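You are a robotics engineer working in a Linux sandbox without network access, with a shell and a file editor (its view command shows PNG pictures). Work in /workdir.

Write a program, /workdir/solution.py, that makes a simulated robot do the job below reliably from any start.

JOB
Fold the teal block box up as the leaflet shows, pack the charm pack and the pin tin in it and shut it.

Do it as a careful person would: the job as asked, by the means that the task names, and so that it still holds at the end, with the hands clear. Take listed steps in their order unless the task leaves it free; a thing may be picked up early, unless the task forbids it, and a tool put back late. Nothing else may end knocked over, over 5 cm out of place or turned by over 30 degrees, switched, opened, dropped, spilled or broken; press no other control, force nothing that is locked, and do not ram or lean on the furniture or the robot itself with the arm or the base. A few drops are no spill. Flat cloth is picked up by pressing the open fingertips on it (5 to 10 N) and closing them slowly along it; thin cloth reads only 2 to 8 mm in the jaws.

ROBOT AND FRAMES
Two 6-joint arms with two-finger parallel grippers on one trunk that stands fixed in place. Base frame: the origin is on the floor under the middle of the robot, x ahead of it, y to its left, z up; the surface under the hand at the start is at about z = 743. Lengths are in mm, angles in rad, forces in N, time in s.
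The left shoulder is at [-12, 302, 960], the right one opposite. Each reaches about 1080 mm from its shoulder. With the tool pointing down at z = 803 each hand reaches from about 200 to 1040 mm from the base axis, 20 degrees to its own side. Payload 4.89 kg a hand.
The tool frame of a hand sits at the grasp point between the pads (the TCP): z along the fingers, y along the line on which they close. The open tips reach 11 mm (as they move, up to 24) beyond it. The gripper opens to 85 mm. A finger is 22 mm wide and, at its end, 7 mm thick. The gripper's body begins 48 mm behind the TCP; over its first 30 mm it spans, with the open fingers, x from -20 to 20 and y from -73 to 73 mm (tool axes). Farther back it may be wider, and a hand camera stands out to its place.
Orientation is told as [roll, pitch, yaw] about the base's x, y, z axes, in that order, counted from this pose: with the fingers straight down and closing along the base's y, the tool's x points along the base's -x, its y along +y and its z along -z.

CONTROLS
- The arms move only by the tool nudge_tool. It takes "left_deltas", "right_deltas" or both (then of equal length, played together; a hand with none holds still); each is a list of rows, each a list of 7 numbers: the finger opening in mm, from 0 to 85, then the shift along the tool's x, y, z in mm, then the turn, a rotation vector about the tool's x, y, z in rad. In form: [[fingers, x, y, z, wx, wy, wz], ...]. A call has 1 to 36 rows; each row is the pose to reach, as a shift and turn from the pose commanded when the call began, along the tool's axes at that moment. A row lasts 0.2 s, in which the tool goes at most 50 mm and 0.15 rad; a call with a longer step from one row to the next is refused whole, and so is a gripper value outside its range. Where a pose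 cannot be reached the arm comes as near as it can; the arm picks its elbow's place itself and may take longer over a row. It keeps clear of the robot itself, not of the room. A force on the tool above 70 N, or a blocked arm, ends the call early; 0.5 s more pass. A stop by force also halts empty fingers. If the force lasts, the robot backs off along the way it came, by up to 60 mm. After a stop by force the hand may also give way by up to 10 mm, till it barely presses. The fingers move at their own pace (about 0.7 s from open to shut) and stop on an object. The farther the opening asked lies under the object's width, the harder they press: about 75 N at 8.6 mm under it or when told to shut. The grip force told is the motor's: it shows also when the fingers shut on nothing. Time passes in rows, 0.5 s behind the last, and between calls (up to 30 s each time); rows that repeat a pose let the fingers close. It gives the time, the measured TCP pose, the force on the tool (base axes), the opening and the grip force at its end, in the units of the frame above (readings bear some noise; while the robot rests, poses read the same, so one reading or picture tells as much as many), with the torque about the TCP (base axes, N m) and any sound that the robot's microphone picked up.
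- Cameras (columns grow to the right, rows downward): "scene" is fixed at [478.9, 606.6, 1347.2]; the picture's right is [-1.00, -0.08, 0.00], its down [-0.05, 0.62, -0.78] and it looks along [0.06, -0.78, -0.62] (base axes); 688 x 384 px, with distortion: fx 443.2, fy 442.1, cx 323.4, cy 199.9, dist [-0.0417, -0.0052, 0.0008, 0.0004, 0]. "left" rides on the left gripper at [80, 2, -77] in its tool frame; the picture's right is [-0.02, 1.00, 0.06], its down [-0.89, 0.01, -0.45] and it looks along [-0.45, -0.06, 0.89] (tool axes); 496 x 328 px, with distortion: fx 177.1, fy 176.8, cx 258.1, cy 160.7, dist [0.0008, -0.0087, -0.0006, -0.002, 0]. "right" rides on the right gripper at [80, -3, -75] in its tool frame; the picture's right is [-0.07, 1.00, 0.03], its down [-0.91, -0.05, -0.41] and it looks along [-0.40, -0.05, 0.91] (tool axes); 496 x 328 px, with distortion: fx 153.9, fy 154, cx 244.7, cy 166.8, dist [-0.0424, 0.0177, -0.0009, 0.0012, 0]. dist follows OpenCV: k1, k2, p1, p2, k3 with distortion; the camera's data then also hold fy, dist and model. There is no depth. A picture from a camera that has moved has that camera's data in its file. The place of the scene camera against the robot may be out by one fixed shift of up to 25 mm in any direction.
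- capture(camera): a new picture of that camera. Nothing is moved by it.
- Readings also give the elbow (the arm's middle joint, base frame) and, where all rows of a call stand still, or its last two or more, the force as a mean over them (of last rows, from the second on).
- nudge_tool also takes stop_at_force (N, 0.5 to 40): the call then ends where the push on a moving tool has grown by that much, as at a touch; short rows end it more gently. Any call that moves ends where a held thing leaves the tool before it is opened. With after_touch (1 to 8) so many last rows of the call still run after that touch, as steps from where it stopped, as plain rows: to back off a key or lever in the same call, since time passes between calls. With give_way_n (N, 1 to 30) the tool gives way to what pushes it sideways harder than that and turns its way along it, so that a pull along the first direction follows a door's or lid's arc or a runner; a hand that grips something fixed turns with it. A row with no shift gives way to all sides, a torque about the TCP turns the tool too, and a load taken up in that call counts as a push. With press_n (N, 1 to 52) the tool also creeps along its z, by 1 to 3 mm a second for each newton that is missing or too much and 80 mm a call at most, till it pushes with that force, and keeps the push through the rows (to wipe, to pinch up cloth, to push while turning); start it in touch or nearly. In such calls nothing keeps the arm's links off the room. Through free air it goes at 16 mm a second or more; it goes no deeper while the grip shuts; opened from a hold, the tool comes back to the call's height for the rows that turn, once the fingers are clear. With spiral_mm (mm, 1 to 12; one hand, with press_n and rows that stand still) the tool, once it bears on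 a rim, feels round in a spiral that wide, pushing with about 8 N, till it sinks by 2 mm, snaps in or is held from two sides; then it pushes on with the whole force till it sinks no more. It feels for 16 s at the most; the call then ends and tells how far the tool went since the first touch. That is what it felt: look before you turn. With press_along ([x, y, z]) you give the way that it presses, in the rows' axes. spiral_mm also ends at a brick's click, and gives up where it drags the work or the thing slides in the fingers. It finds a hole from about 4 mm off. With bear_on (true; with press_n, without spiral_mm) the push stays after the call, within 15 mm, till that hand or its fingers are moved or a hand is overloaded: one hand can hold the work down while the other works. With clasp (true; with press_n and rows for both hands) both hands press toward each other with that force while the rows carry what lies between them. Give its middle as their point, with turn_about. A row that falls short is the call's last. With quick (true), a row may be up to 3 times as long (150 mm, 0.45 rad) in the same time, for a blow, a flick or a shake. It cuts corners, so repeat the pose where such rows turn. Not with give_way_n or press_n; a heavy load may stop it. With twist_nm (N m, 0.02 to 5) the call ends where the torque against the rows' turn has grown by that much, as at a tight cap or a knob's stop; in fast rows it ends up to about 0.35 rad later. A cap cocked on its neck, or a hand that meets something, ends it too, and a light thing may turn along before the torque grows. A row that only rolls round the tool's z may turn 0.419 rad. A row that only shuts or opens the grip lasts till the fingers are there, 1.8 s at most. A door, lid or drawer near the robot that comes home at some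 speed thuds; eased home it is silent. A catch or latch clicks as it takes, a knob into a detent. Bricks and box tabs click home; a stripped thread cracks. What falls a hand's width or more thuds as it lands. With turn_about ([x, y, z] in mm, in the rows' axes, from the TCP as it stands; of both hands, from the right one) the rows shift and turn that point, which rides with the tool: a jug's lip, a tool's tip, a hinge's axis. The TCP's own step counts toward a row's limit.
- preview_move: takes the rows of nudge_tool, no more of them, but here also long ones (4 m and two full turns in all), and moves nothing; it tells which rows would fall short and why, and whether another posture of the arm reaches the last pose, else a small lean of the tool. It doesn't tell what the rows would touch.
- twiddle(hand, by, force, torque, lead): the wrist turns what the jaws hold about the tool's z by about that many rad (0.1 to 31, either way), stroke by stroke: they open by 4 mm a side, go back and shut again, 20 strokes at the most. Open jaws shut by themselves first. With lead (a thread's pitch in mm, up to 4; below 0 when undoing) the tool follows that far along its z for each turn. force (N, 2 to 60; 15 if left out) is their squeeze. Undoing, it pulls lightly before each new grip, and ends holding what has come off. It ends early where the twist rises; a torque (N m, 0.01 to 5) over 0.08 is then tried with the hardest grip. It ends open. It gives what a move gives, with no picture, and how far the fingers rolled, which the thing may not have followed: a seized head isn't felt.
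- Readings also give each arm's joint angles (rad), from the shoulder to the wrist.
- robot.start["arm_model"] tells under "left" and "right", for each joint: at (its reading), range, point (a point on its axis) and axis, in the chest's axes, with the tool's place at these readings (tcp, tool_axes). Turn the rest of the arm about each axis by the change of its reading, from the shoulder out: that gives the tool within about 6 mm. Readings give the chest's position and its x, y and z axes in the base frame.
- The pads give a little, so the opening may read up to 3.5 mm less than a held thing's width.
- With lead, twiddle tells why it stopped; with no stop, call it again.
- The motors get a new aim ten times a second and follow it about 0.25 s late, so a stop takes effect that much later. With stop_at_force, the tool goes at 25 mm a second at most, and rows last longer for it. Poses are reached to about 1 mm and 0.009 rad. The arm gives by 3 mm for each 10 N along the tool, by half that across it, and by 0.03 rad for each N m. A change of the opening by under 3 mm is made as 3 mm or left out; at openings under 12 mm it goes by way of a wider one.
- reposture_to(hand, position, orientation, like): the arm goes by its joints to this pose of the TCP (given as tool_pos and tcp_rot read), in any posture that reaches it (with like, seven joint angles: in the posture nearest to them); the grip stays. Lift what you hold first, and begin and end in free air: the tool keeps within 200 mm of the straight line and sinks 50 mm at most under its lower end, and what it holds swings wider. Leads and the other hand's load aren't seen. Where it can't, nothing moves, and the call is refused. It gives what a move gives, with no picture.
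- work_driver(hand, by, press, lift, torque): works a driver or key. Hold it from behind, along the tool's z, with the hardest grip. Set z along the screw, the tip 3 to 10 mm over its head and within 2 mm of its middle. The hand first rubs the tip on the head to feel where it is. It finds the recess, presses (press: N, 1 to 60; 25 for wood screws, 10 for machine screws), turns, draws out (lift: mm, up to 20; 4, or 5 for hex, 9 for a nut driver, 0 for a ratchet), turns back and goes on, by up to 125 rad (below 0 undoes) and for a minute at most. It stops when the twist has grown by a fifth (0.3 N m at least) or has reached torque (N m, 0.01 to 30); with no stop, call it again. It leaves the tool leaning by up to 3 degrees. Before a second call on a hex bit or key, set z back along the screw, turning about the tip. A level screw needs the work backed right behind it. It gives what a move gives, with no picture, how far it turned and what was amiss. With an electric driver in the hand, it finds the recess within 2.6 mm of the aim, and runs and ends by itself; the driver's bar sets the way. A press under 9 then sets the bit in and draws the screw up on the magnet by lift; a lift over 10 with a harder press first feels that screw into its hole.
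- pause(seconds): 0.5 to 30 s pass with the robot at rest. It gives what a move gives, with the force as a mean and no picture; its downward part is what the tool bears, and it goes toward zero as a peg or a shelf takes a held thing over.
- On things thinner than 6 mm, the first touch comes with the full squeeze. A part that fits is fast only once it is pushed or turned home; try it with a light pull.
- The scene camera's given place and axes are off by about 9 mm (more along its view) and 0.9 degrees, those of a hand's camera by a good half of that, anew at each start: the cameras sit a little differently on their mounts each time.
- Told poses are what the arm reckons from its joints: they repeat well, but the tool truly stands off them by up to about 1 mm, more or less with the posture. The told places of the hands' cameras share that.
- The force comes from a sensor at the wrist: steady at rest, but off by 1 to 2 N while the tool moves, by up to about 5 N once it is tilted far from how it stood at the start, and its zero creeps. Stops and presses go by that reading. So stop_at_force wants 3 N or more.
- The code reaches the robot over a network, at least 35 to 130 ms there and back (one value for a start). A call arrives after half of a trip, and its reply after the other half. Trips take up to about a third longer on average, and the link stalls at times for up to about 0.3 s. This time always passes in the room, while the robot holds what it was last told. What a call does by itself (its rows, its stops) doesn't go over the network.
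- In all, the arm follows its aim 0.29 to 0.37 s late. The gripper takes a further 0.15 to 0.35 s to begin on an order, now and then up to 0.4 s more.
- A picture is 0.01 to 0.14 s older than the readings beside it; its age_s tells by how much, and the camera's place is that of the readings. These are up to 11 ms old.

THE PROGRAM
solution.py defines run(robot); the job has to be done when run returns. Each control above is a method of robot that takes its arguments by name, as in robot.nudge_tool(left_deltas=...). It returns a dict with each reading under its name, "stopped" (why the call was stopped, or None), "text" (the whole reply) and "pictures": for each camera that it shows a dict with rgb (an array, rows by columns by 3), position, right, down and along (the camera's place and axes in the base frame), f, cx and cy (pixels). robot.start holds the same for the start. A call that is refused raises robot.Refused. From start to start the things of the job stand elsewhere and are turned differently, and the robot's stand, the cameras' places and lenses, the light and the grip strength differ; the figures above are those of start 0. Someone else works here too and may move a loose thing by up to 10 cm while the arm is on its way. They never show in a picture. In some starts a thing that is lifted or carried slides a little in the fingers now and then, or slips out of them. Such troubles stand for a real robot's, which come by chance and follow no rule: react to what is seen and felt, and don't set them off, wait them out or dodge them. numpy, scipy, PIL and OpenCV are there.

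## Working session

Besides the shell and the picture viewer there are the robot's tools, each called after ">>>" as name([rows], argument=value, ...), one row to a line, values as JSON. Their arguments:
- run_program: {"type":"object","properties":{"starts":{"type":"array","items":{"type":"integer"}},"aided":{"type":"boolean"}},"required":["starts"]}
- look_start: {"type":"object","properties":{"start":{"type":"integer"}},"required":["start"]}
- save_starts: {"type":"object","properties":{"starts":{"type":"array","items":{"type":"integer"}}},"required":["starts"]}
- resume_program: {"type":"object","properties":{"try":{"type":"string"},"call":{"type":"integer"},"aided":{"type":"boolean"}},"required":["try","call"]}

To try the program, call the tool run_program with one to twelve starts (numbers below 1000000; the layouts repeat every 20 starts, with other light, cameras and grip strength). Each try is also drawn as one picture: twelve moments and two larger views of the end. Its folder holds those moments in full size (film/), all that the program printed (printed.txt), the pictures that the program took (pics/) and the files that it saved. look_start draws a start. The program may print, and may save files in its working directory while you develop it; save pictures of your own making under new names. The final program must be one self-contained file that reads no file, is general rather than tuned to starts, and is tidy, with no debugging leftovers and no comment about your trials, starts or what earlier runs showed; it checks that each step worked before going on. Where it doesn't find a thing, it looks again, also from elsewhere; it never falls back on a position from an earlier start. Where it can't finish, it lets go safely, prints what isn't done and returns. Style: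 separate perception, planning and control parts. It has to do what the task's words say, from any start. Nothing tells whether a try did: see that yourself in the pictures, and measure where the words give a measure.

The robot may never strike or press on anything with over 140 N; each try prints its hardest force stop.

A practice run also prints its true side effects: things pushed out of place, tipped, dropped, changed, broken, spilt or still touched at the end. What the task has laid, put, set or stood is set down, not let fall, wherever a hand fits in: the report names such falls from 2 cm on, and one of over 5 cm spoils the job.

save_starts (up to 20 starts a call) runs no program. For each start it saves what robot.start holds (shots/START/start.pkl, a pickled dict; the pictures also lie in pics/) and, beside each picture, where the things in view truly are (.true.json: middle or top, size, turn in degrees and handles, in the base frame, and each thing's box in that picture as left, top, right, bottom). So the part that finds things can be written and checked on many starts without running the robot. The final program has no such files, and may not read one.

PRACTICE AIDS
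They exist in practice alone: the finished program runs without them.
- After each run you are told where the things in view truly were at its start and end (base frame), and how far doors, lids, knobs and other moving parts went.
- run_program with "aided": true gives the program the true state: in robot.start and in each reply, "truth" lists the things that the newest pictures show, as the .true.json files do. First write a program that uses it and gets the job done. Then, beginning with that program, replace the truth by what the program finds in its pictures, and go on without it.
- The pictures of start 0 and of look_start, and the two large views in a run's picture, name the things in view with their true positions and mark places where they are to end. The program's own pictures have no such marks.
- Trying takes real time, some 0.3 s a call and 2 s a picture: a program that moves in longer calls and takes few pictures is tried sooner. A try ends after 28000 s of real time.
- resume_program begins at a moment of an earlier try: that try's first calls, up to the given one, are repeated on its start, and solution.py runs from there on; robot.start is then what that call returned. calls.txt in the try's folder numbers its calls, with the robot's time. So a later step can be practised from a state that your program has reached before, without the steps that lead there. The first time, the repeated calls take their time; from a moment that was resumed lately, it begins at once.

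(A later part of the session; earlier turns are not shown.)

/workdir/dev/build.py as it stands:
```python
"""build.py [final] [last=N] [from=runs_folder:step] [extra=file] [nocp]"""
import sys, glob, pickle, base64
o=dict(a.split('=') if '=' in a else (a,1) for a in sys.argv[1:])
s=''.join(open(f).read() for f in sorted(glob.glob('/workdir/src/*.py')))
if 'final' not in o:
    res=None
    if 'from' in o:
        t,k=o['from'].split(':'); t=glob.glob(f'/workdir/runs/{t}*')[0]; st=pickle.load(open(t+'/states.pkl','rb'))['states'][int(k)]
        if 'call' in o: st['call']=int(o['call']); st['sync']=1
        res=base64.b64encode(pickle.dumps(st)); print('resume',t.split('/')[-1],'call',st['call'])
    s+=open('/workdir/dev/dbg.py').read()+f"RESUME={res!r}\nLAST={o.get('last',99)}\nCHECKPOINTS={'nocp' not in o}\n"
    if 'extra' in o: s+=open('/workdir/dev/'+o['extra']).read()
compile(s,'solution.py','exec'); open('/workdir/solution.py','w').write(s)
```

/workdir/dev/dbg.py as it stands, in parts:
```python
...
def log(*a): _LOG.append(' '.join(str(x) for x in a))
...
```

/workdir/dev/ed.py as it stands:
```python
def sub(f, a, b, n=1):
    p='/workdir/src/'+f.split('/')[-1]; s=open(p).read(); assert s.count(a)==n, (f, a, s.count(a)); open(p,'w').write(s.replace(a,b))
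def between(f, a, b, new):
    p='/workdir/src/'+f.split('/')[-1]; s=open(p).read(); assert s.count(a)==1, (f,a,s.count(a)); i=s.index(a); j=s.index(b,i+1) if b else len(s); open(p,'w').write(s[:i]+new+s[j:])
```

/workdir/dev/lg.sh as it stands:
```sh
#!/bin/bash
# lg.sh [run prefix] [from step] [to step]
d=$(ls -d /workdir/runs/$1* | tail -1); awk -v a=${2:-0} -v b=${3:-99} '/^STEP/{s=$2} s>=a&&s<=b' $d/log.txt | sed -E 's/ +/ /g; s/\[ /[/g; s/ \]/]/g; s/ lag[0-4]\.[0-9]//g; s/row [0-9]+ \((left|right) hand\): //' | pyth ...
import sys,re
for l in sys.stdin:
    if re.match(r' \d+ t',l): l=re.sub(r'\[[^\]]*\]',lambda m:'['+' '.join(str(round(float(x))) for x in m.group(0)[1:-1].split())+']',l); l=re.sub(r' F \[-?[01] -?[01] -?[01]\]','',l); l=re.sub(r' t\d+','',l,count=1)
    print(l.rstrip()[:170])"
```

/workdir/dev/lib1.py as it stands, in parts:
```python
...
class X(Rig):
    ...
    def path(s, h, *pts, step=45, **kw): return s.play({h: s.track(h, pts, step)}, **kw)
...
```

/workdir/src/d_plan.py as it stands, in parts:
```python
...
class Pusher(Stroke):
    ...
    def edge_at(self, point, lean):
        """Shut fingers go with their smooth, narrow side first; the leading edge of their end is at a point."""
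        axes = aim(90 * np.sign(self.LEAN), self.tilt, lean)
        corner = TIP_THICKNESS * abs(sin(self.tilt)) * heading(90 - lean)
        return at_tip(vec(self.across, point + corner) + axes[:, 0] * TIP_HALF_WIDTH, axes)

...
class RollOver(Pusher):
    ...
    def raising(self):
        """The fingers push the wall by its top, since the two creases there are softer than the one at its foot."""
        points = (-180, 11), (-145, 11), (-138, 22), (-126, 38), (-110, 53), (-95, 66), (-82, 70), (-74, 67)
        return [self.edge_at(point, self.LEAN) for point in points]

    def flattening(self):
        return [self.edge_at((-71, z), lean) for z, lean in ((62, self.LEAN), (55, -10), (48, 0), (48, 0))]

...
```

>>> resume_program(try="045_start9", call=145, aided=true)

```text
start 9: the program ran to its end; ended at 280 s after 40 calls; force stops 0; side effects: kit is still touched; picture: runs/049_start9/film.png
truly, at the start (base frame, mm): teal block box middle [453.0, -29.0, 744.0], turned 19.0 degrees; charm pack middle [458.0, -380.0, 753.0], turned 66.0 degrees; teal block box inside top [453.0, -27.0, 746.0], turned 19.0 degrees; pin tin middle [341.0, -382.0, 755.0], turned 85.0 degrees; teal block box right side middle [556.0, 6.0, 744.0], turned to -0.0 degrees (shut 90.0, open 0.0); teal block box right back ear middle [520.0, 113.0, 744.0], turned to 0.0 degrees (shut 90.0, open 0.0); purple-edged project board middle [455.0, -23.0, 738.0], turned -90.0 degrees; teal block box right front ear middle [592.0, -101.0, 744.0], turned to -0.0 degrees (shut 90.0, open 0.0); teal block box back wall middle [417.0, 79.0, 744.0], turned to -0.0 degrees (shut 90.0, open 0.0); block box leaflet middle [779.0, -118.0, 866.0], turned -95.0 degrees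; teal block box front wall middle [489.0, -136.0, 744.0], turned to -0.0 degrees (shut 90.0, open 0.0); teal block box right lid wing middle [474.0, 215.0, 744.0], turned to 0.0 degrees (shut 90.0, open 0.0); teal block box wall top middle [499.0, -164.0, 744.0], turned to -0.0 degrees (shut 90.0, open 0.0); teal block box lid middle [382.0, 181.0, 744.0], turned to -0.0 degrees (shut 90.0, open 0.0); teal block box left side middle [351.0, -63.0, 744.0], turned to -0.0 degrees (shut 90.0, open 0.0); teal block box inner wall middle [508.0, -192.0, 744.0], turned to -0.0 degrees (shut 90.0, open 0.0)
truly, at the end (base frame, mm): teal block box middle [456.0, -29.0, 744.0], turned 18.0 degrees; charm pack middle [459.0, -380.0, 753.0], turned 66.0 degrees; teal block box inside top [456.0, -28.0, 746.0], turned 18.0 degrees; purple-edged project board middle [456.0, -24.0, 738.0], turned -90.0 degrees; teal block box wall top middle [482.0, -109.0, 797.0], turned to 88.6 degrees (shut 90.0, open 0.0); teal block box left side middle [379.0, -55.0, 771.0], turned to 89.5 degrees (shut 90.0, open 0.0); teal block box left back ear middle [380.0, 32.0, 771.0], turned to 91.5 degrees (shut 90.0, open 0.0); teal block box right back ear middle [479.0, 66.0, 771.0], turned to 89.5 degrees (shut 90.0, open 0.0); teal block box right side middle [534.0, -3.0, 771.0], turned to 89.5 degrees (shut 90.0, open 0.0); teal block box inner wall middle [481.0, -105.0, 771.0], turned to 90.6 degrees (shut 90.0, open 0.0); teal block box front wall middle [484.0, -112.0, 771.0], turned to 89.5 degrees (shut 90.0, open 0.0); teal block box back wall middle [420.0, 78.0, 744.0], turned to 0.5 degrees (shut 90.0, open 0.0); teal block box right front ear middle [532.0, -92.0, 771.0],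 turned to 89.6 degrees (shut 90.0, open 0.0); teal block box lid middle [386.0, 181.0, 744.0], turned to -0.6 degrees (shut 90.0, open 0.0); teal block box left lid wing middle [293.0, 153.0, 744.0], turned to 0.0 degrees (shut 90.0, open 0.0); teal block box right lid wing middle [478.0, 215.0, 744.0], turned to 0.0 degrees (shut 90.0, open 0.0)
truly, parts that move: teal block box right side turns from 90 (shut) to 0 (open) degrees: -0 at the start, -0 to 89.6 on the way, 89.5 at the end; teal block box right back ear turns from 90 (shut) to 0 (open) degrees: 0 at the start, 0 to 89.6 on the way, 89.5 at the end; teal block box right front ear turns from 90 (shut) to 0 (open) degrees: -0 at the start, -0 to 104.2 on the way, 89.6 at the end; teal block box back wall turns from 90 (shut) to 0 (open) degrees: -0 at the start, -0 to 0.5 on the way, 0.5 at the end; teal block box front wall turns from 90 (shut) to 0 (open) degrees: -0 at the start, -0 to 91 on the way, 89.5 at the end; teal block box right lid wing turns from 90 (shut) to 0 (open) degrees: 0 at the start, 0 to 0 on the way, 0 at the end; teal block box wall top turns from 90 (shut) to 0 (open) degrees: -0 at the start, -0 to 94 on the way, 88.6 at the end; teal block box lid turns from 90 (shut) to 0 (open) degrees: -0 at the start, -0.6 to -0 on the way, -0.6 at the end
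t=280 calls=185 real=117
```

```bash
cd /workdir && dev/lg.sh "" 7 7 | sed -n 5,60p
```

```text
 150 r3 [1 -202 0] F [2 -2 2]
 151 r1 [1 -202 0] F [0 -10 2]
 152 r1 [1 -201 0] lag5.3 F [2 -15 1]
 153 r2 [1 -189 34] lag6.0 F [-2 -15 7] wt=15 iw=26
 154 r5 [0 -215 45] wt=-0 iw=24
 155 r14 [0 -219 5]
 156 r2 [1 -190 6] F [0 -2 0] fw=3 wt=2 iw=28
 157 r3 [0 -162 9] lag7.0 F [-2 -20 6] fw=-0 wt=9 iw=57
 158 r2 [0 -149 17] F [0 -5 0] fw=24 wt=7 iw=39
 159 r2 [-1 -136 32] F [0 -2 -2] fw=44 wt=3 iw=27
 160 r2 [0 -120 47] F [-1 -2 -2] fw=66
 161 r2 [0 -105 60] F [-1 -2 0] fw=80
 162 r2 [0 -92 65] F [0 -2 0] fw=90
 163 r1 [0 -86 63] F [0 -7 4] wt=11 iw=42 rfe=91
 164 r1 [0 -83 62] lag5.0 F [-4 -8 14] wt=17 iw=48 lfe=104 rfe=104
 165 r2 [0 -81 60] lag7.2 F [-4 -2 22] wt=39 iw=42
 166 r2 [0 -81 56] lag7.5 F [-3 0 21] fw=88 wt=89 iw=27 lfe=90 rfe=90
 167 r1 [0 -81 56] lag7.5 F [-3 0 21]
 168 r18 [0 -179 63] w40.3/40 g0 fw=49 wt=47
 169 r1 [1 -180 63] w40.3/40 g0
 170 r10 [0 -120 63] w40.3/40 g0 fw=55 wt=48
 171 r9 [0 -73 55] F [1 -2 1] w40.8/40 g1 fw=84 wt=57 iw=31
 172 r2 [0 -70 45] w40.3/40 g0 wt=71 iw=36
 173 r4 [0 -72 24] F [0 1 2] w36.9/36 g1 fw=88 wt=87 iw=53
 174 r2 [0 -76 14] F [1 2 1] w26.8/27 g1 wt=94 iw=64
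 175 r2 [0 -80 14] F [1 12 3] w16.9/13 g32 wt=77 iw=93
 176 r1 [0 -83 15] F [0 2 6] w9.1/4 g41 fw=90 wt=70 iw=110
 177 r1 [0 -83 15] w23.9/24 g0 wt=72 iw=106
 178 r4 [-1 -82 100] w23.9/24 g0
 match 0.92 cpu 0.2
 OBS 181 err [0.2 -1.4 -0.8] 0.1 wt 87/73 iw 92/106 lbe 95/92 rbe 86/90 rfe 84/90
 182 r4 [0 -82 60]
 183 r4 [0 -81 55] lag5.7 F [-7 0 25] wt=88 iw=91 click, click
 184 r3 [0 -82 100] lag9.9
END err [0.2 -1.4 -0.8] 0.1 lbe 95/92 rbe 86/90 rfe 84/90
```

```bash
cd /workdir && python3 - <<'EOF'
import sys; sys.path.insert(0,'dev')
from ed import *
P='d_plan.py'
sub(P,"(-180, 11), (-145, 11), (-138, 22), (-126, 38), (-110, 53), (-95, 66), (-82, 70), (-74, 67)","(-180, 11), (-153, 12), (-140, 22), (-126, 39), (-110, 55), (-95, 68), (-83, 72), (-77, 68)")
sub(P,"[self.edge_at((-71, z), lean) for z, lean in ((62, self.LEAN), (55, -10), (48, 0), (48, 0))]","[self.edge_at((-74, 62), self.LEAN), self.edge_at((-72, 55), -10)] + [self.edge_at((-71, 48), 0)] * 2")
EOF
python3 dev/build.py
cat > dev/sum.sh <<'EOF'
#!/bin/bash
# sum.sh RUN : failures and worst observations for each start
for d in /workdir/runs/$1*; do echo "== $(basename $d) minmatch $(grep -o 'match [0-9.]*' $d/log.txt | sort | head -1 | cut -c7-) $(awk '/^STEP/{s=$2} /^FAILED/{printf "[%s %s] ", s, substr($0,8,60)}' $d/log.txt)"; done
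EOF
chmod +x dev/sum.sh
```

```text
(no output)
```

>>> run_program(starts=[0,8,16,12], aided=true)

```text
start 0: the program ran to its end; ended at 527 s after 364 calls; force stops 0; side effects: none; picture: runs/050_start0/film.png
truly, at the start (base frame, mm): teal block box middle [526.0, -116.0, 753.0], turned 12.0 degrees; charm pack middle [606.0, -469.0, 762.0], turned 94.0 degrees; teal block box inside top [526.0, -115.0, 755.0], turned 12.0 degrees; pin tin middle [431.0, -453.0, 764.0], turned 31.0 degrees; teal block box back wall middle [503.0, -5.0, 753.0], turned to -0.0 degrees (shut 90.0, open 0.0); teal block box right back ear middle [608.0, 16.0, 753.0], turned to 0.0 degrees (shut 90.0, open 0.0); teal block box right side middle [632.0, -94.0, 753.0], turned to -0.0 degrees (shut 90.0, open 0.0); purple-edged project board middle [527.0, -112.0, 747.0], turned -97.0 degrees; teal block box left back ear middle [397.0, -29.0, 753.0], turned to 0.0 degrees (shut 90.0, open 0.0); teal block box lid middle [480.0, 100.0, 753.0], turned to -0.0 degrees (shut 90.0, open 0.0); teal block box right lid wing middle [575.0, 124.0, 753.0], turned to 0.0 degrees (shut 90.0, open 0.0); teal block box left side middle [420.0, -139.0, 753.0], turned to 0.0 degrees (shut 90.0, open 0.0); teal block box front wall middle [550.0, -227.0, 753.0], turned to -0.0 degrees (shut 90.0, open 0.0); teal block box right front ear middle [655.0, -204.0, 753.0], turned to -0.0 degrees (shut 90.0, open 0.0); teal block box wall top middle [556.0, -256.0, 753.0], turned to -0.0 degrees (shut 90.0, open 0.0); teal block box left lid wing middle [384.0, 83.0, 753.0], turned to 0.0 degrees (shut 90.0, open 0.0)
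truly, at the end (base frame, mm): teal block box middle [522.0, -124.0, 753.0], turned 11.0 degrees; teal block box wall top middle [537.0, -206.0, 806.0], turned to 87.7 degrees (shut 90.0, open 0.0); teal block box back wall middle [506.0, -38.0, 780.0], turned to 87.8 degrees (shut 90.0, open 0.0); teal block box front wall middle [538.0, -209.0, 780.0], turned to 89.5 degrees (shut 90.0, open 0.0); teal block box inner wall middle [537.0, -202.0, 780.0], turned to 91.6 degrees (shut 90.0, open 0.0); teal block box lid flap middle [536.0, -198.0, 778.0], turned to 85.2 degrees (shut 90.0, open 0.0); teal block box lid middle [521.0, -117.0, 803.0], turned to 94.5 degrees (shut 90.0, open 0.0); teal block box left side middle [442.0, -139.0, 780.0], turned to 89.7 degrees (shut 90.0, open 0.0); teal block box left lid wing middle [447.0, -133.0, 782.0], turned to 95.4 degrees (shut 90.0, open 0.0); teal block box right side middle [602.0, -109.0, 780.0], turned to 89.7 degrees (shut 90.0, open 0.0); purple-edged project board middle [528.0, -113.0, 747.0], turned -97.0 degrees; block box leaflet middle [862.0, -128.0, 875.0], turned -100.0 degrees
truly, parts that move: teal block box back wall turns from 90 (shut) to 0 (open) degrees: -0 at the start, -0 to 90.5 on the way, 87.8 at the end; teal block box right back ear turns from 90 (shut) to 0 (open) degrees: 0 at the start, -78.9 to 167 on the way, 90 at the end; teal block box right side turns from 90 (shut) to 0 (open) degrees: -0 at the start, -0 to 161.9 on the way, 89.7 at the end; teal block box left back ear turns from 90 (shut) to 0 (open) degrees: 0 at the start, -78.9 to 166.8 on the way, 89.5 at the end; teal block box lid turns from 90 (shut) to 0 (open) degrees: -0 at the start, -2.3 to 94.5 on the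 way, 94.5 at the end; teal block box right lid wing turns from 90 (shut) to 0 (open) degrees: 0 at the start, 0 to 172 on the way, 96.2 at the end; teal block box left side turns from 90 (shut) to 0 (open) degrees: 0 at the start, 0 to 162.1 on the way, 89.7 at the end; teal block box front wall turns from 90 (shut) to 0 (open) degrees: -0 at the start, -0 to 89.7 on the way, 89.5 at the end
ALL DONE
t=527 calls=364 real=805

start 8: the program ran to its end; ended at 523 s after 356 calls; force stops 0; side effects: none; picture: runs/050_start8/film.png
truly, at the start (base frame, mm): teal block box middle [666.0, 201.0, 756.0], turned -165.0 degrees; charm pack middle [910.0, -82.0, 764.0], turned 135.0 degrees; teal block box inside top [666.0, 200.0, 757.0], turned -165.0 degrees; pin tin middle [915.0, -184.0, 763.0], turned -139.0 degrees; teal block box left front ear middle [740.0, 338.0, 756.0], turned to -0.0 degrees (shut 90.0, open 0.0); teal block box wall top middle [628.0, 340.0, 756.0], turned to 0.0 degrees (shut 90.0, open 0.0); teal block box front wall middle [636.0, 311.0, 756.0], turned to -0.0 degrees (shut 90.0, open 0.0); teal block box inner wall middle [620.0, 368.0, 756.0], turned to 0.0 degrees (shut 90.0, open 0.0); teal block box lid flap middle [751.0, -112.0, 756.0], turned to 0.0 degrees (shut 90.0, open 0.0); teal block box left side middle [770.0, 230.0, 756.0], turned to -0.0 degrees (shut 90.0, open 0.0); teal block box right lid wing middle [630.0, -41.0, 756.0], turned to 0.0 degrees (shut 90.0, open 0.0); teal block box right front ear middle [532.0, 282.0, 756.0], turned to -0.0 degrees (shut 90.0, open 0.0); teal block box lid middle [724.0, -12.0, 756.0], turned to 0.0 degrees (shut 90.0, open 0.0); teal block box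 right side middle [561.0, 173.0, 756.0], turned to -0.0 degrees (shut 90.0, open 0.0); block box leaflet middle [960.0, 308.0, 878.0], turned -54.0 degrees; purple-edged project board middle [697.0, 138.0, 750.0], turned -57.0 degrees
truly, at the end (base frame, mm): teal block box wall top middle [646.0, 286.0, 809.0], turned to 86.6 degrees (shut 90.0, open 0.0); teal block box back wall middle [693.0, 121.0, 783.0], turned to 87.8 degrees (shut 90.0, open 0.0); teal block box front wall middle [646.0, 289.0, 783.0], turned to 89.5 degrees (shut 90.0, open 0.0); teal block box inner wall middle [647.0, 282.0, 783.0], turned to 92.7 degrees (shut 90.0, open 0.0); teal block box lid flap middle [649.0, 278.0, 780.0], turned to 85.2 degrees (shut 90.0, open 0.0); teal block box lid middle [671.0, 199.0, 806.0], turned to 94.5 degrees (shut 90.0, open 0.0); purple-edged project board middle [699.0, 140.0, 750.0], turned -57.0 degrees; teal block box right side middle [591.0, 184.0, 783.0], turned to 89.8 degrees (shut 90.0, open 0.0); teal block box right lid wing middle [598.0, 181.0, 785.0], turned to 96.1 degrees (shut 90.0, open 0.0); teal block box left side middle [748.0, 228.0, 783.0], turned to 89.7 degrees (shut 90.0, open 0.0); block box leaflet middle [961.0, 309.0, 878.0], turned -54.0 degrees
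truly, parts that move: teal block box left front ear turns from 90 (shut) to 0 (open) degrees: -0 at the start, -78.9 to 167.8 on the way, 89.6 at the end; teal block box wall top turns from 90 (shut) to 0 (open) degrees: 0 at the start, 0 to 87.3 on the way, 86.6 at the end; teal block box front wall turns from 90 (shut) to 0 (open) degrees: -0 at the start, -0 to 90.6 on the way, 89.5 at the end; teal block box inner wall turns from 90 (shut) to 0 (open) degrees: 0 at the start, 0 to 127.8 on the way, 92.7 at the end; teal block box lid flap turns from 90 (shut) to 0 (open) degrees: 0 at the start, 0 to 102.8 on the way, 85.2 at the end; teal block box left side turns from 90 (shut) to 0 (open) degrees: -0 at the start, -0 to 161.6 on the way, 89.7 at the end; teal block box right lid wing turns from 90 (shut) to 0 (open) degrees: 0 at the start, 0 to 172 on the way, 96.1 at the end; teal block box right front ear turns from 90 (shut) to 0 (open) degrees: -0 at the start, -78.8 to 168.4 on the way, 89.6 at the end
step 13 failed: stopped in row 3 (right hand): the held thing left the tool; the commanded pose is now the measured 
ALL DONE
t=523 calls=356 real=834

start 16: the program ran to its end; ended at 336 s after 198 calls; force stops 0; side effects: none; picture: runs/050_start16/film.png
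truly, at the start (base frame, mm): teal block box middle [721.0, 154.0, 760.0], turned 53.0 degrees; charm pack middle [834.0, -107.0, 769.0], turned -121.0 degrees; teal block box inside top [720.0, 155.0, 762.0], turned 53.0 degrees; pin tin middle [889.0, -145.0, 771.0], turned 176.0 degrees; teal block box left lid wing middle [483.0, 212.0, 760.0], turned to 0.0 degrees (shut 90.0, open 0.0); teal block box lid middle [545.0, 288.0, 760.0], turned to 0.0 degrees (shut 90.0, open 0.0); teal block box left back ear middle [566.0, 136.0, 760.0], turned to 0.0 degrees (shut 90.0, open 0.0); teal block box lid flap middle [462.0, 350.0, 760.0], turned to 0.0 degrees (shut 90.0, open 0.0); teal block box back wall middle [631.0, 223.0, 760.0], turned to -0.0 degrees (shut 90.0, open 0.0); teal block box right lid wing middle [601.0, 368.0, 760.0], turned to 0.0 degrees (shut 90.0, open 0.0); teal block box right back ear middle [696.0, 308.0, 760.0], turned to 0.0 degrees (shut 90.0, open 0.0); teal block box left side middle [656.0, 68.0, 760.0], turned to -0.0 degrees (shut 90.0, open 0.0); purple-edged project board middle [715.0, 153.0, 754.0], turned -53.0 degrees; teal block box right side middle [786.0, 241.0, 760.0], turned to -0.0 degrees (shut 90.0, open 0.0)
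truly, at the end (base frame, mm): teal block box middle [685.0, 178.0, 760.0], turned 52.0 degrees; charm pack middle [836.0, -109.0, 769.0], turned -121.0 degrees; teal block box inside top [684.0, 179.0, 762.0], turned 52.0 degrees; pin tin middle [892.0, -147.0, 771.0], turned 176.0 degrees; teal block box inner wall middle [764.0, 117.0, 819.0], turned to 56.6 degrees (shut 90.0, open 0.0); teal block box wall top middle [782.0, 103.0, 802.0], turned to 46.8 degrees (shut 90.0, open 0.0); teal block box front wall middle [768.0, 114.0, 780.0], turned to 46.9 degrees (shut 90.0, open 0.0); teal block box left front ear middle [719.0, 86.0, 787.0], turned to 90.7 degrees (shut 90.0, open 0.0); teal block box right side middle [736.0, 242.0, 787.0], turned to 89.4 degrees (shut 90.0, open 0.0); teal block box left side middle [635.0, 113.0, 787.0], turned to 89.8 degrees (shut 90.0, open 0.0); teal block box right front ear middle [784.0, 168.0, 787.0], turned to 89.2 degrees (shut 90.0, open 0.0); purple-edged project board middle [719.0, 151.0, 754.0], turned -53.0 degrees; teal block box right back ear middle [651.0, 271.0, 787.0], turned to 88.6 degrees (shut 90.0, open 0.0); teal block box left back ear middle [587.0, 188.0, 787.0], turned to 88.6 degrees (shut 90.0, open 0.0); teal block box back wall middle [596.0, 247.0, 760.0], turned to -0.0 degrees (shut 90.0, open 0.0); teal block box lid middle [511.0, 313.0, 760.0], turned to 0.0 degrees (shut 90.0, open 0.0)
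truly, parts that move: teal block box left lid wing turns from 90 (shut) to 0 (open) degrees: 0 at the start, 0 to 0 on the way, 0 at the end; teal block box lid turns from 90 (shut) to 0 (open) degrees: 0 at the start, -0.4 to 0 on the way, 0 at the end; teal block box left back ear turns from 90 (shut) to 0 (open) degrees: 0 at the start, -78.9 to 167.4 on the way, 88.6 at the end; teal block box lid flap turns from 90 (shut) to 0 (open) degrees: 0 at the start, 0 to 0 on the way, 0 at the end; teal block box back wall turns from 90 (shut) to 0 (open) degrees: -0 at the start, -0.1 to 0.4 on the way, -0 at the end; teal block box right lid wing turns from 90 (shut) to 0 (open) degrees: 0 at the start, 0 to 0 on the way, 0 at the end; teal block box right back ear turns from 90 (shut) to 0 (open) degrees: 0 at the start, -78.9 to 167.2 on the way, 88.6 at the end; teal block box left side turns from 90 (shut) to 0 (open) degrees: -0 at the start, -0 to 162.1 on the way, 89.8 at the end
step 7 failed: stopped in row 3 (right hand): the held thing left the tool; the commanded pose is now the measured 
step 7 failed: stopped in row 4 (right hand): the held thing left the tool; the commanded pose is now the measured 
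step 7 failed: the front wall does not stay up
GAVE UP roll the front wall over and lock it
t=336 calls=198 real=560

start 12: the program ran to its end; ended at 303 s after 194 calls; force stops 0; side effects: none; picture: runs/050_start12/film.png
truly, at the start (base frame, mm): teal block box middle [402.0, -70.0, 749.0], turned 8.0 degrees; charm pack middle [370.0, -352.0, 758.0], turned 82.0 degrees; teal block box inside top [402.0, -68.0, 751.0], turned 8.0 degrees; pin tin middle [563.0, -297.0, 760.0], turned -71.0 degrees; teal block box right back ear middle [493.0, 57.0, 749.0], turned to 0.0 degrees (shut 90.0, open 0.0); teal block box right side middle [509.0, -54.0, 749.0], turned to -0.0 degrees (shut 90.0, open 0.0); block box leaflet middle [751.0, -106.0, 871.0], turned -86.0 degrees; teal block box right lid wing middle [467.0, 167.0, 749.0], turned to 0.0 degrees (shut 90.0, open 0.0); teal block box back wall middle [386.0, 42.0, 749.0], turned to -0.0 degrees (shut 90.0, open 0.0); teal block box right front ear middle [525.0, -166.0, 749.0], turned to -0.0 degrees (shut 90.0, open 0.0); purple-edged project board middle [418.0, -104.0, 743.0], turned -87.0 degrees; teal block box lid middle [371.0, 149.0, 749.0], turned to 0.0 degrees (shut 90.0, open 0.0); teal block box front wall middle [419.0, -182.0, 749.0], turned to -0.0 degrees (shut 90.0, open 0.0); teal block box left back ear middle [279.0, 26.0, 749.0], turned to 0.0 degrees (shut 90.0, open 0.0); teal block box wall top middle [423.0, -211.0, 749.0], turned to -0.0 degrees (shut 90.0, open 0.0); teal block box left side middle [295.0, -85.0, 749.0], turned to -0.0 degrees (shut 90.0, open 0.0)
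truly, at the end (base frame, mm): teal block box middle [397.0, -68.0, 749.0], turned 7.0 degrees; charm pack middle [370.0, -352.0, 758.0], turned 82.0 degrees; teal block box inside top [397.0, -66.0, 751.0], turned 7.0 degrees; pin tin middle [563.0, -297.0, 760.0], turned -71.0 degrees; teal block box inner wall middle [410.0, -164.0, 810.0], turned to 70.0 degrees (shut 90.0, open 0.0); teal block box wall top middle [413.0, -187.0, 794.0], turned to 31.1 degrees (shut 90.0, open 0.0); teal block box front wall middle [411.0, -170.0, 770.0], turned to 52.0 degrees (shut 90.0, open 0.0); teal block box left back ear middle [335.0, 4.0, 776.0], turned to 97.2 degrees (shut 90.0, open 0.0); teal block box right back ear middle [438.0, 22.0, 776.0], turned to 88.6 degrees (shut 90.0, open 0.0); teal block box right front ear middle [460.0, -144.0, 776.0], turned to 89.3 degrees (shut 90.0, open 0.0); teal block box left front ear middle [356.0, -158.0, 776.0], turned to 88.8 degrees (shut 90.0, open 0.0); teal block box right side middle [478.0, -57.0, 776.0], turned to 89.4 degrees (shut 90.0, open 0.0); teal block box left side middle [316.0, -79.0, 776.0], turned to 89.6 degrees (shut 90.0, open 0.0); purple-edged project board middle [418.0, -105.0, 743.0], turned -87.0 degrees; teal block box back wall middle [383.0, 44.0, 749.0], turned to 0.0 degrees (shut 90.0, open 0.0); teal block box lid middle [369.0, 151.0, 749.0], turned to -0.1 degrees (shut 90.0, open 0.0)
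truly, parts that move: teal block box right back ear turns from 90 (shut) to 0 (open) degrees: 0 at the start, -78.9 to 168 on the way, 88.6 at the end; teal block box right side turns from 90 (shut) to 0 (open) degrees: -0 at the start, -0 to 161.9 on the way, 89.4 at the end; teal block box right lid wing turns from 90 (shut) to 0 (open) degrees: 0 at the start, 0 to 0 on the way, 0 at the end; teal block box back wall turns from 90 (shut) to 0 (open) degrees: -0 at the start, -0 to 0.4 on the way, 0 at the end; teal block box right front ear turns from 90 (shut) to 0 (open) degrees: -0 at the start, -78.9 to 167.1 on the way, 89.3 at the end; teal block box lid turns from 90 (shut) to 0 (open) degrees: 0 at the start, -0.4 to 0 on the way, -0.1 at the end; teal block box front wall turns from 90 (shut) to 0 (open) degrees: -0 at the start, -0 to 90.6 on the way, 52 at the end; teal block box left back ear turns from 90 (shut) to 0 (open) degrees: 0 at the start, -78.8 to 167.3 on the way, 97.2 at the end
step 7 failed: the front wall does not stay up
step 7 failed: the front wall does not stay up
step 7 failed: the front wall does not stay up
GAVE UP roll the front wall over and lock it
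t=303 calls=194 real=524
```

```bash
cd /workdir && dev/lg.sh 050_start16 7 7
```

```text
STEP 7 roll the front wall over and lock it call 122
 123 r4 [0 32 93] lag26.1
 124 r16 [-11 -209 102]
 125 l24 [0 15 106]
 match 0.90 cpu 0.2
 OBS 128 err [-0.9 0.5 -0.7] 0.3 lfe 90/98
 129 l5 [0 14 10]
 130 l4 [0 15 4] lag5.2 F [-5 7 38]
 131 l4 [0 15 4] F [-3 2 43]
 132 r5 [-11 -210 7]
 133 r8 [-12 -210 3] FELT
 134 r3 [-12 -204 3] F [0 -6 2]
 135 r1 [-12 -203 3] F [1 -11 1]
 136 r1 [-12 -202 3] lag5.4 F [1 -13 1]
 137 r1 [-12 -202 3] lag5.6 F [3 -15 1]
 138 r2 [-12 -188 38] lag5.4 F [0 -12 5] wt=16 iw=25
 139 r5 [-12 -214 48] wt=2 iw=22
 140 r13 [-12 -219 6]
 141 r16 [-12 -88 66] F [0 -3 1] fw=48 wt=18 iw=90
 142 r7 [-12 -84 57] lag7.3 F [-2 -4 12] iw=104 rfe=94
 143 r18 [-12 -180 66] w39.8/40 g0 fw=17 wt=8 iw=55 rfe=90
 144 r1 [-12 -180 66] w39.8/40 g0
 145 r29 [-10 -74 26] lag12.4 F [0 17 17] w36.3/13 g62 fw=89 wt=86 iw=79 lfe=90
 146 r1 [-10 -74 26] lag12.4 F [0 18 16] w36.3/4 g62
 147 r1 [-9 -64 23] lag19.2 F [2 7 -3] w35.5/24 g53 wt=75 iw=95
 148 r4 [-12 -82 66] lag37.8 w35.5/24 g52 fw=50 wt=46 iw=56 the held thing left the tool
FAILED stopped in the held thing left the tool; the commanded pose is now the measured one
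 149 l4 [-2 16 90] lag20.3
 150 r36 [-12 -83 47] lag88.1 w35.5/24 g52 fw=45 wt=55 iw=68 FELT
 151 r1 [-13 -83 50] F [0 -2 2] w49.5/48 g0 lfe=92
 152 r3 [-13 -82 108] w48.4/48 g0 wt=47 iw=56
 match 0.91 cpu 0.3
 OBS 155 err [-0.9 -2.6 -0.7] 0.2
 156 l4 [0 15 106] r4 [-1 -209 104]
 match 0.92 cpu 0.3
 OBS 159 err [-1. 0.1 -0.7] 0.1
 160 l5 [0 14 9]
 161 l4 [0 14 4] lag5.4 F [-5 8 38]
 162 l4 [0 14 4] F [-2 1 44]
 163 r2 [0 -180 66] w40.2/40 g0
 164 r29 [1 -73 32] lag18.5 F [-7 24 25] w32.4/13 g71 fw=87 wt=81 iw=67 lfe=89
 165 r1 [1 -73 32] lag18.5 F [-7 23 25] w32.4/4 g70
 166 r1 [2 -73 33] lag18.9 w32.4/24 g70 wt=74 iw=74 the held thing left the tool
 167 r1 [2 -73 32] lag18.5 F [-5 23 27] w32.4/24 g70
 168 r4 [0 -82 87] lag16.5 w32.4/24 g71 fw=50 wt=47 iw=56 the held thing left the tool
FAILED stopped in the held thing left the tool; the commanded pose is now the measured one
 169 l4 [-2 17 90] lag20.1
 170 r36 [1 -82 36] lag55.6 w32.4/24 g71 fw=40 wt=54 iw=70 FELT
 171 r1 [0 -82 39] F [-2 0 4] w46.8/45 g1 fw=28 iw=73 rfe=87
 172 r3 [0 -82 109] w45.2/45 g0 fw=39 wt=46 iw=56
 match 0.97 cpu 0.3
 OBS 175 err [-0.8 -0.4 -0.7] 0.2
 176 l5 [0 15 106] r5 [-1 -209 103]
 match 0.91 cpu 0.3
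 OBS 179 err [-1.1 0.4 -0.7] 0.2
 180 l5 [0 14 10]
 181 l4 [0 14 4] lag5.1 F [-5 8 39]
 182 l4 [0 14 4] F [-3 2 44]
 183 r2 [0 -181 66] w40.2/40 g0
 184 r29 [2 -74 28] lag13.7 F [-2 22 18] w37.4/13 g62 fw=89 wt=82 iw=84 rfe=90
 185 r1 [2 -74 28] lag13.6 F [-2 21 18] w37.4/4 g63
 186 r1 [3 -64 24] lag19.7 w35.5/24 g52 wt=75 iw=95 the held thing left the tool
 187 r1 [3 -69 24] lag15.9 F [5 33 14] w35.5/24 g52
 188 r4 [-1 -83 103] w35.5/24 g51 fw=51 wt=46 iw=57
 match 0.96 cpu 0.4
 OBS 191 err [-0.6 -0.5 -0.7] 0.2 lbe 93/89
FAILED the front wall does not stay up
 192 l4 [-2 22 88] lag21.7
 193 r36 [-1 -78 47] lag50.2 w35.5/24 g51 fw=47 wt=55 iw=67 FELT
 194 r1 [-1 -78 50] F [0 -1 2] w49.1/48 g0
 195 r3 [-2 -77 110] w48.4/48 g0 wt=47 iw=57
 match 0.91 cpu 0.2
 OBS 198 err [-0.9 -5. -0.7] 0.0 fw 54/47 lbe 93/89
END err [-0.9 -5. -0.7] 0.0 fw 54/47 lbe 93/89
```

```bash
cd /workdir && dev/lg.sh 050_start12 7 7; wc src/*.py
```

```text
STEP 7 roll the front wall over and lock it call 129
 130 r14 [1 -209 100]
 131 r5 [0 -209 4]
 132 r8 [1 -210 0] FELT
 133 r3 [0 -203 0] F [-1 -6 3]
 134 r1 [0 -202 0] F [-1 -14 3]
 135 r2 [0 -188 35] F [-1 -14 8] wt=15 iw=27
 136 r5 [0 -214 45] wt=1
 137 r14 [0 -218 4]
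 138 r16 [0 -87 66] F [0 -3 10] fw=79 wt=8 iw=69
 139 r7 [0 -82 61] lag13.4 F [-9 -5 38] fw=82 wt=15 iw=85
 140 r18 [-1 -179 63] w40.0/40 g0 fw=42 wt=4 iw=49
 141 r1 [0 -180 63] w40.0/40 g0
 142 r29 [0 -82 17] F [-2 -2 14] w11.2/13 g8 fw=90 wt=53 iw=123 rfe=90
 143 r1 [0 -83 17] F [-1 -5 12] w9.4/4 g63 wt=56
 144 r1 [0 -83 17] F [-1 2 1] w23.8/24 g1 wt=47 iw=120
 145 r4 [0 -81 99] w23.8/24 g0 fw=51 wt=28 iw=70
 match 0.93 cpu 0.4
 OBS 148 err [0.2 0.1 -0.7] -0.1 fw 48/51 iw 55/70 lbe 91/97
FAILED the front wall does not stay up
 149 l4 [-1 16 91] lag18.9
 150 r2 [1 -82 110] w23.8/24 g0
 match 0.87 cpu 0.3
 OBS 153 err [-0.1 -0.3 -0.7] 0.0 wt 46/28 iw 56/70 lbe 91/97
 154 l6 [0 15 107] r6 [0 -209 100]
 match 0.94 cpu 0.3
 OBS 157 err [0.6 1.3 -0.7] 0.1 wt 47/28 iw 55/70 lbe 91/97
 158 l5 [0 16 10]
 159 l4 [0 15 5] F [-8 7 41]
 160 l4 [0 15 5] F [-2 2 45]
 161 r2 [0 -180 63] w40.0/40 g0
 162 r29 [0 -82 14] F [-1 2 1] w21.6/13 g1 fw=90 wt=44 iw=122 the held thing left the tool
 163 r1 [0 -83 13] F [-2 -2 0] w13.3/13 g8 wt=49 iw=124
 164 r1 [0 -85 13] F [-3 -6 1] w9.4/4 g76 wt=57
 165 r1 [0 -85 14] F [-1 2 2] w23.8/24 g1 wt=49 iw=120
 166 r4 [0 -83 100] w23.8/24 g0 fw=52 wt=30 iw=70
 match 0.94 cpu 0.5
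 OBS 169 err [0.4 0. -0.7] -0.0 wt 46/30 iw 55/70 lbe 90/97
FAILED the front wall does not stay up
 170 l4 [-2 18 91] lag19.1
 171 r2 [1 -81 110] w23.8/24 g0
 match 0.90 cpu 0.3
 OBS 174 err [0.4 -0.2 -0.7] 0.1 fw 48/52 wt 55/30 iw 57/70 lbe 90/97
 175 l6 [0 15 107] r6 [0 -209 101]
 match 0.95 cpu 0.2
 OBS 178 err [0.8 1.8 -0.7] 0.2 wt 50/30 iw 52/70 lbe 90/97 lfe 92/89
 179 l5 [0 15 10]
 180 l4 [0 15 5] F [-8 7 41]
 181 l4 [0 15 5] F [-2 3 44]
 182 r2 [0 -179 64] w40.0/40 g0
 183 r29 [0 -84 14] F [-1 -7 5] w11.5/13 g25 fw=91 wt=50 iw=125
 184 r1 [-1 -85 14] F [-2 -8 4] w9.4/4 g67 wt=56 iw=123
 185 r1 [-1 -85 15] F [0 2 1] w23.8/24 g1 wt=49 iw=119
 186 r4 [0 -81 101] w23.8/24 g0 fw=52 wt=31 iw=70
 match 0.95 cpu 0.4
 OBS 189 err [0.4 0.1 -0.7] -0.1 wt 46/31 iw 55/70 lbe 90/97
FAILED the front wall does not stay up
 190 l4 [-1 18 91] lag18.7
 191 r2 [1 -79 110] w23.8/24 g0
 match 0.93 cpu 0.3
 OBS 194 err [0.2 -0.1 -0.7] -0.2 wt 46/31 iw 55/70 lbe 90/97
END err [0.2 -0.1 -0.7] -0.2 wt 46/31 iw 55/70 lbe 90/97
   78   289  2276 src/a_geom.py
  235  1427 10996 src/b_model.py
  296  1867 15231 src/c_percept.py
  595  3554 29499 src/d_plan.py
  128   604  5765 src/e_control.py
  399  1949 19536 src/f_job.py
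 1731  9690 83303 total
```

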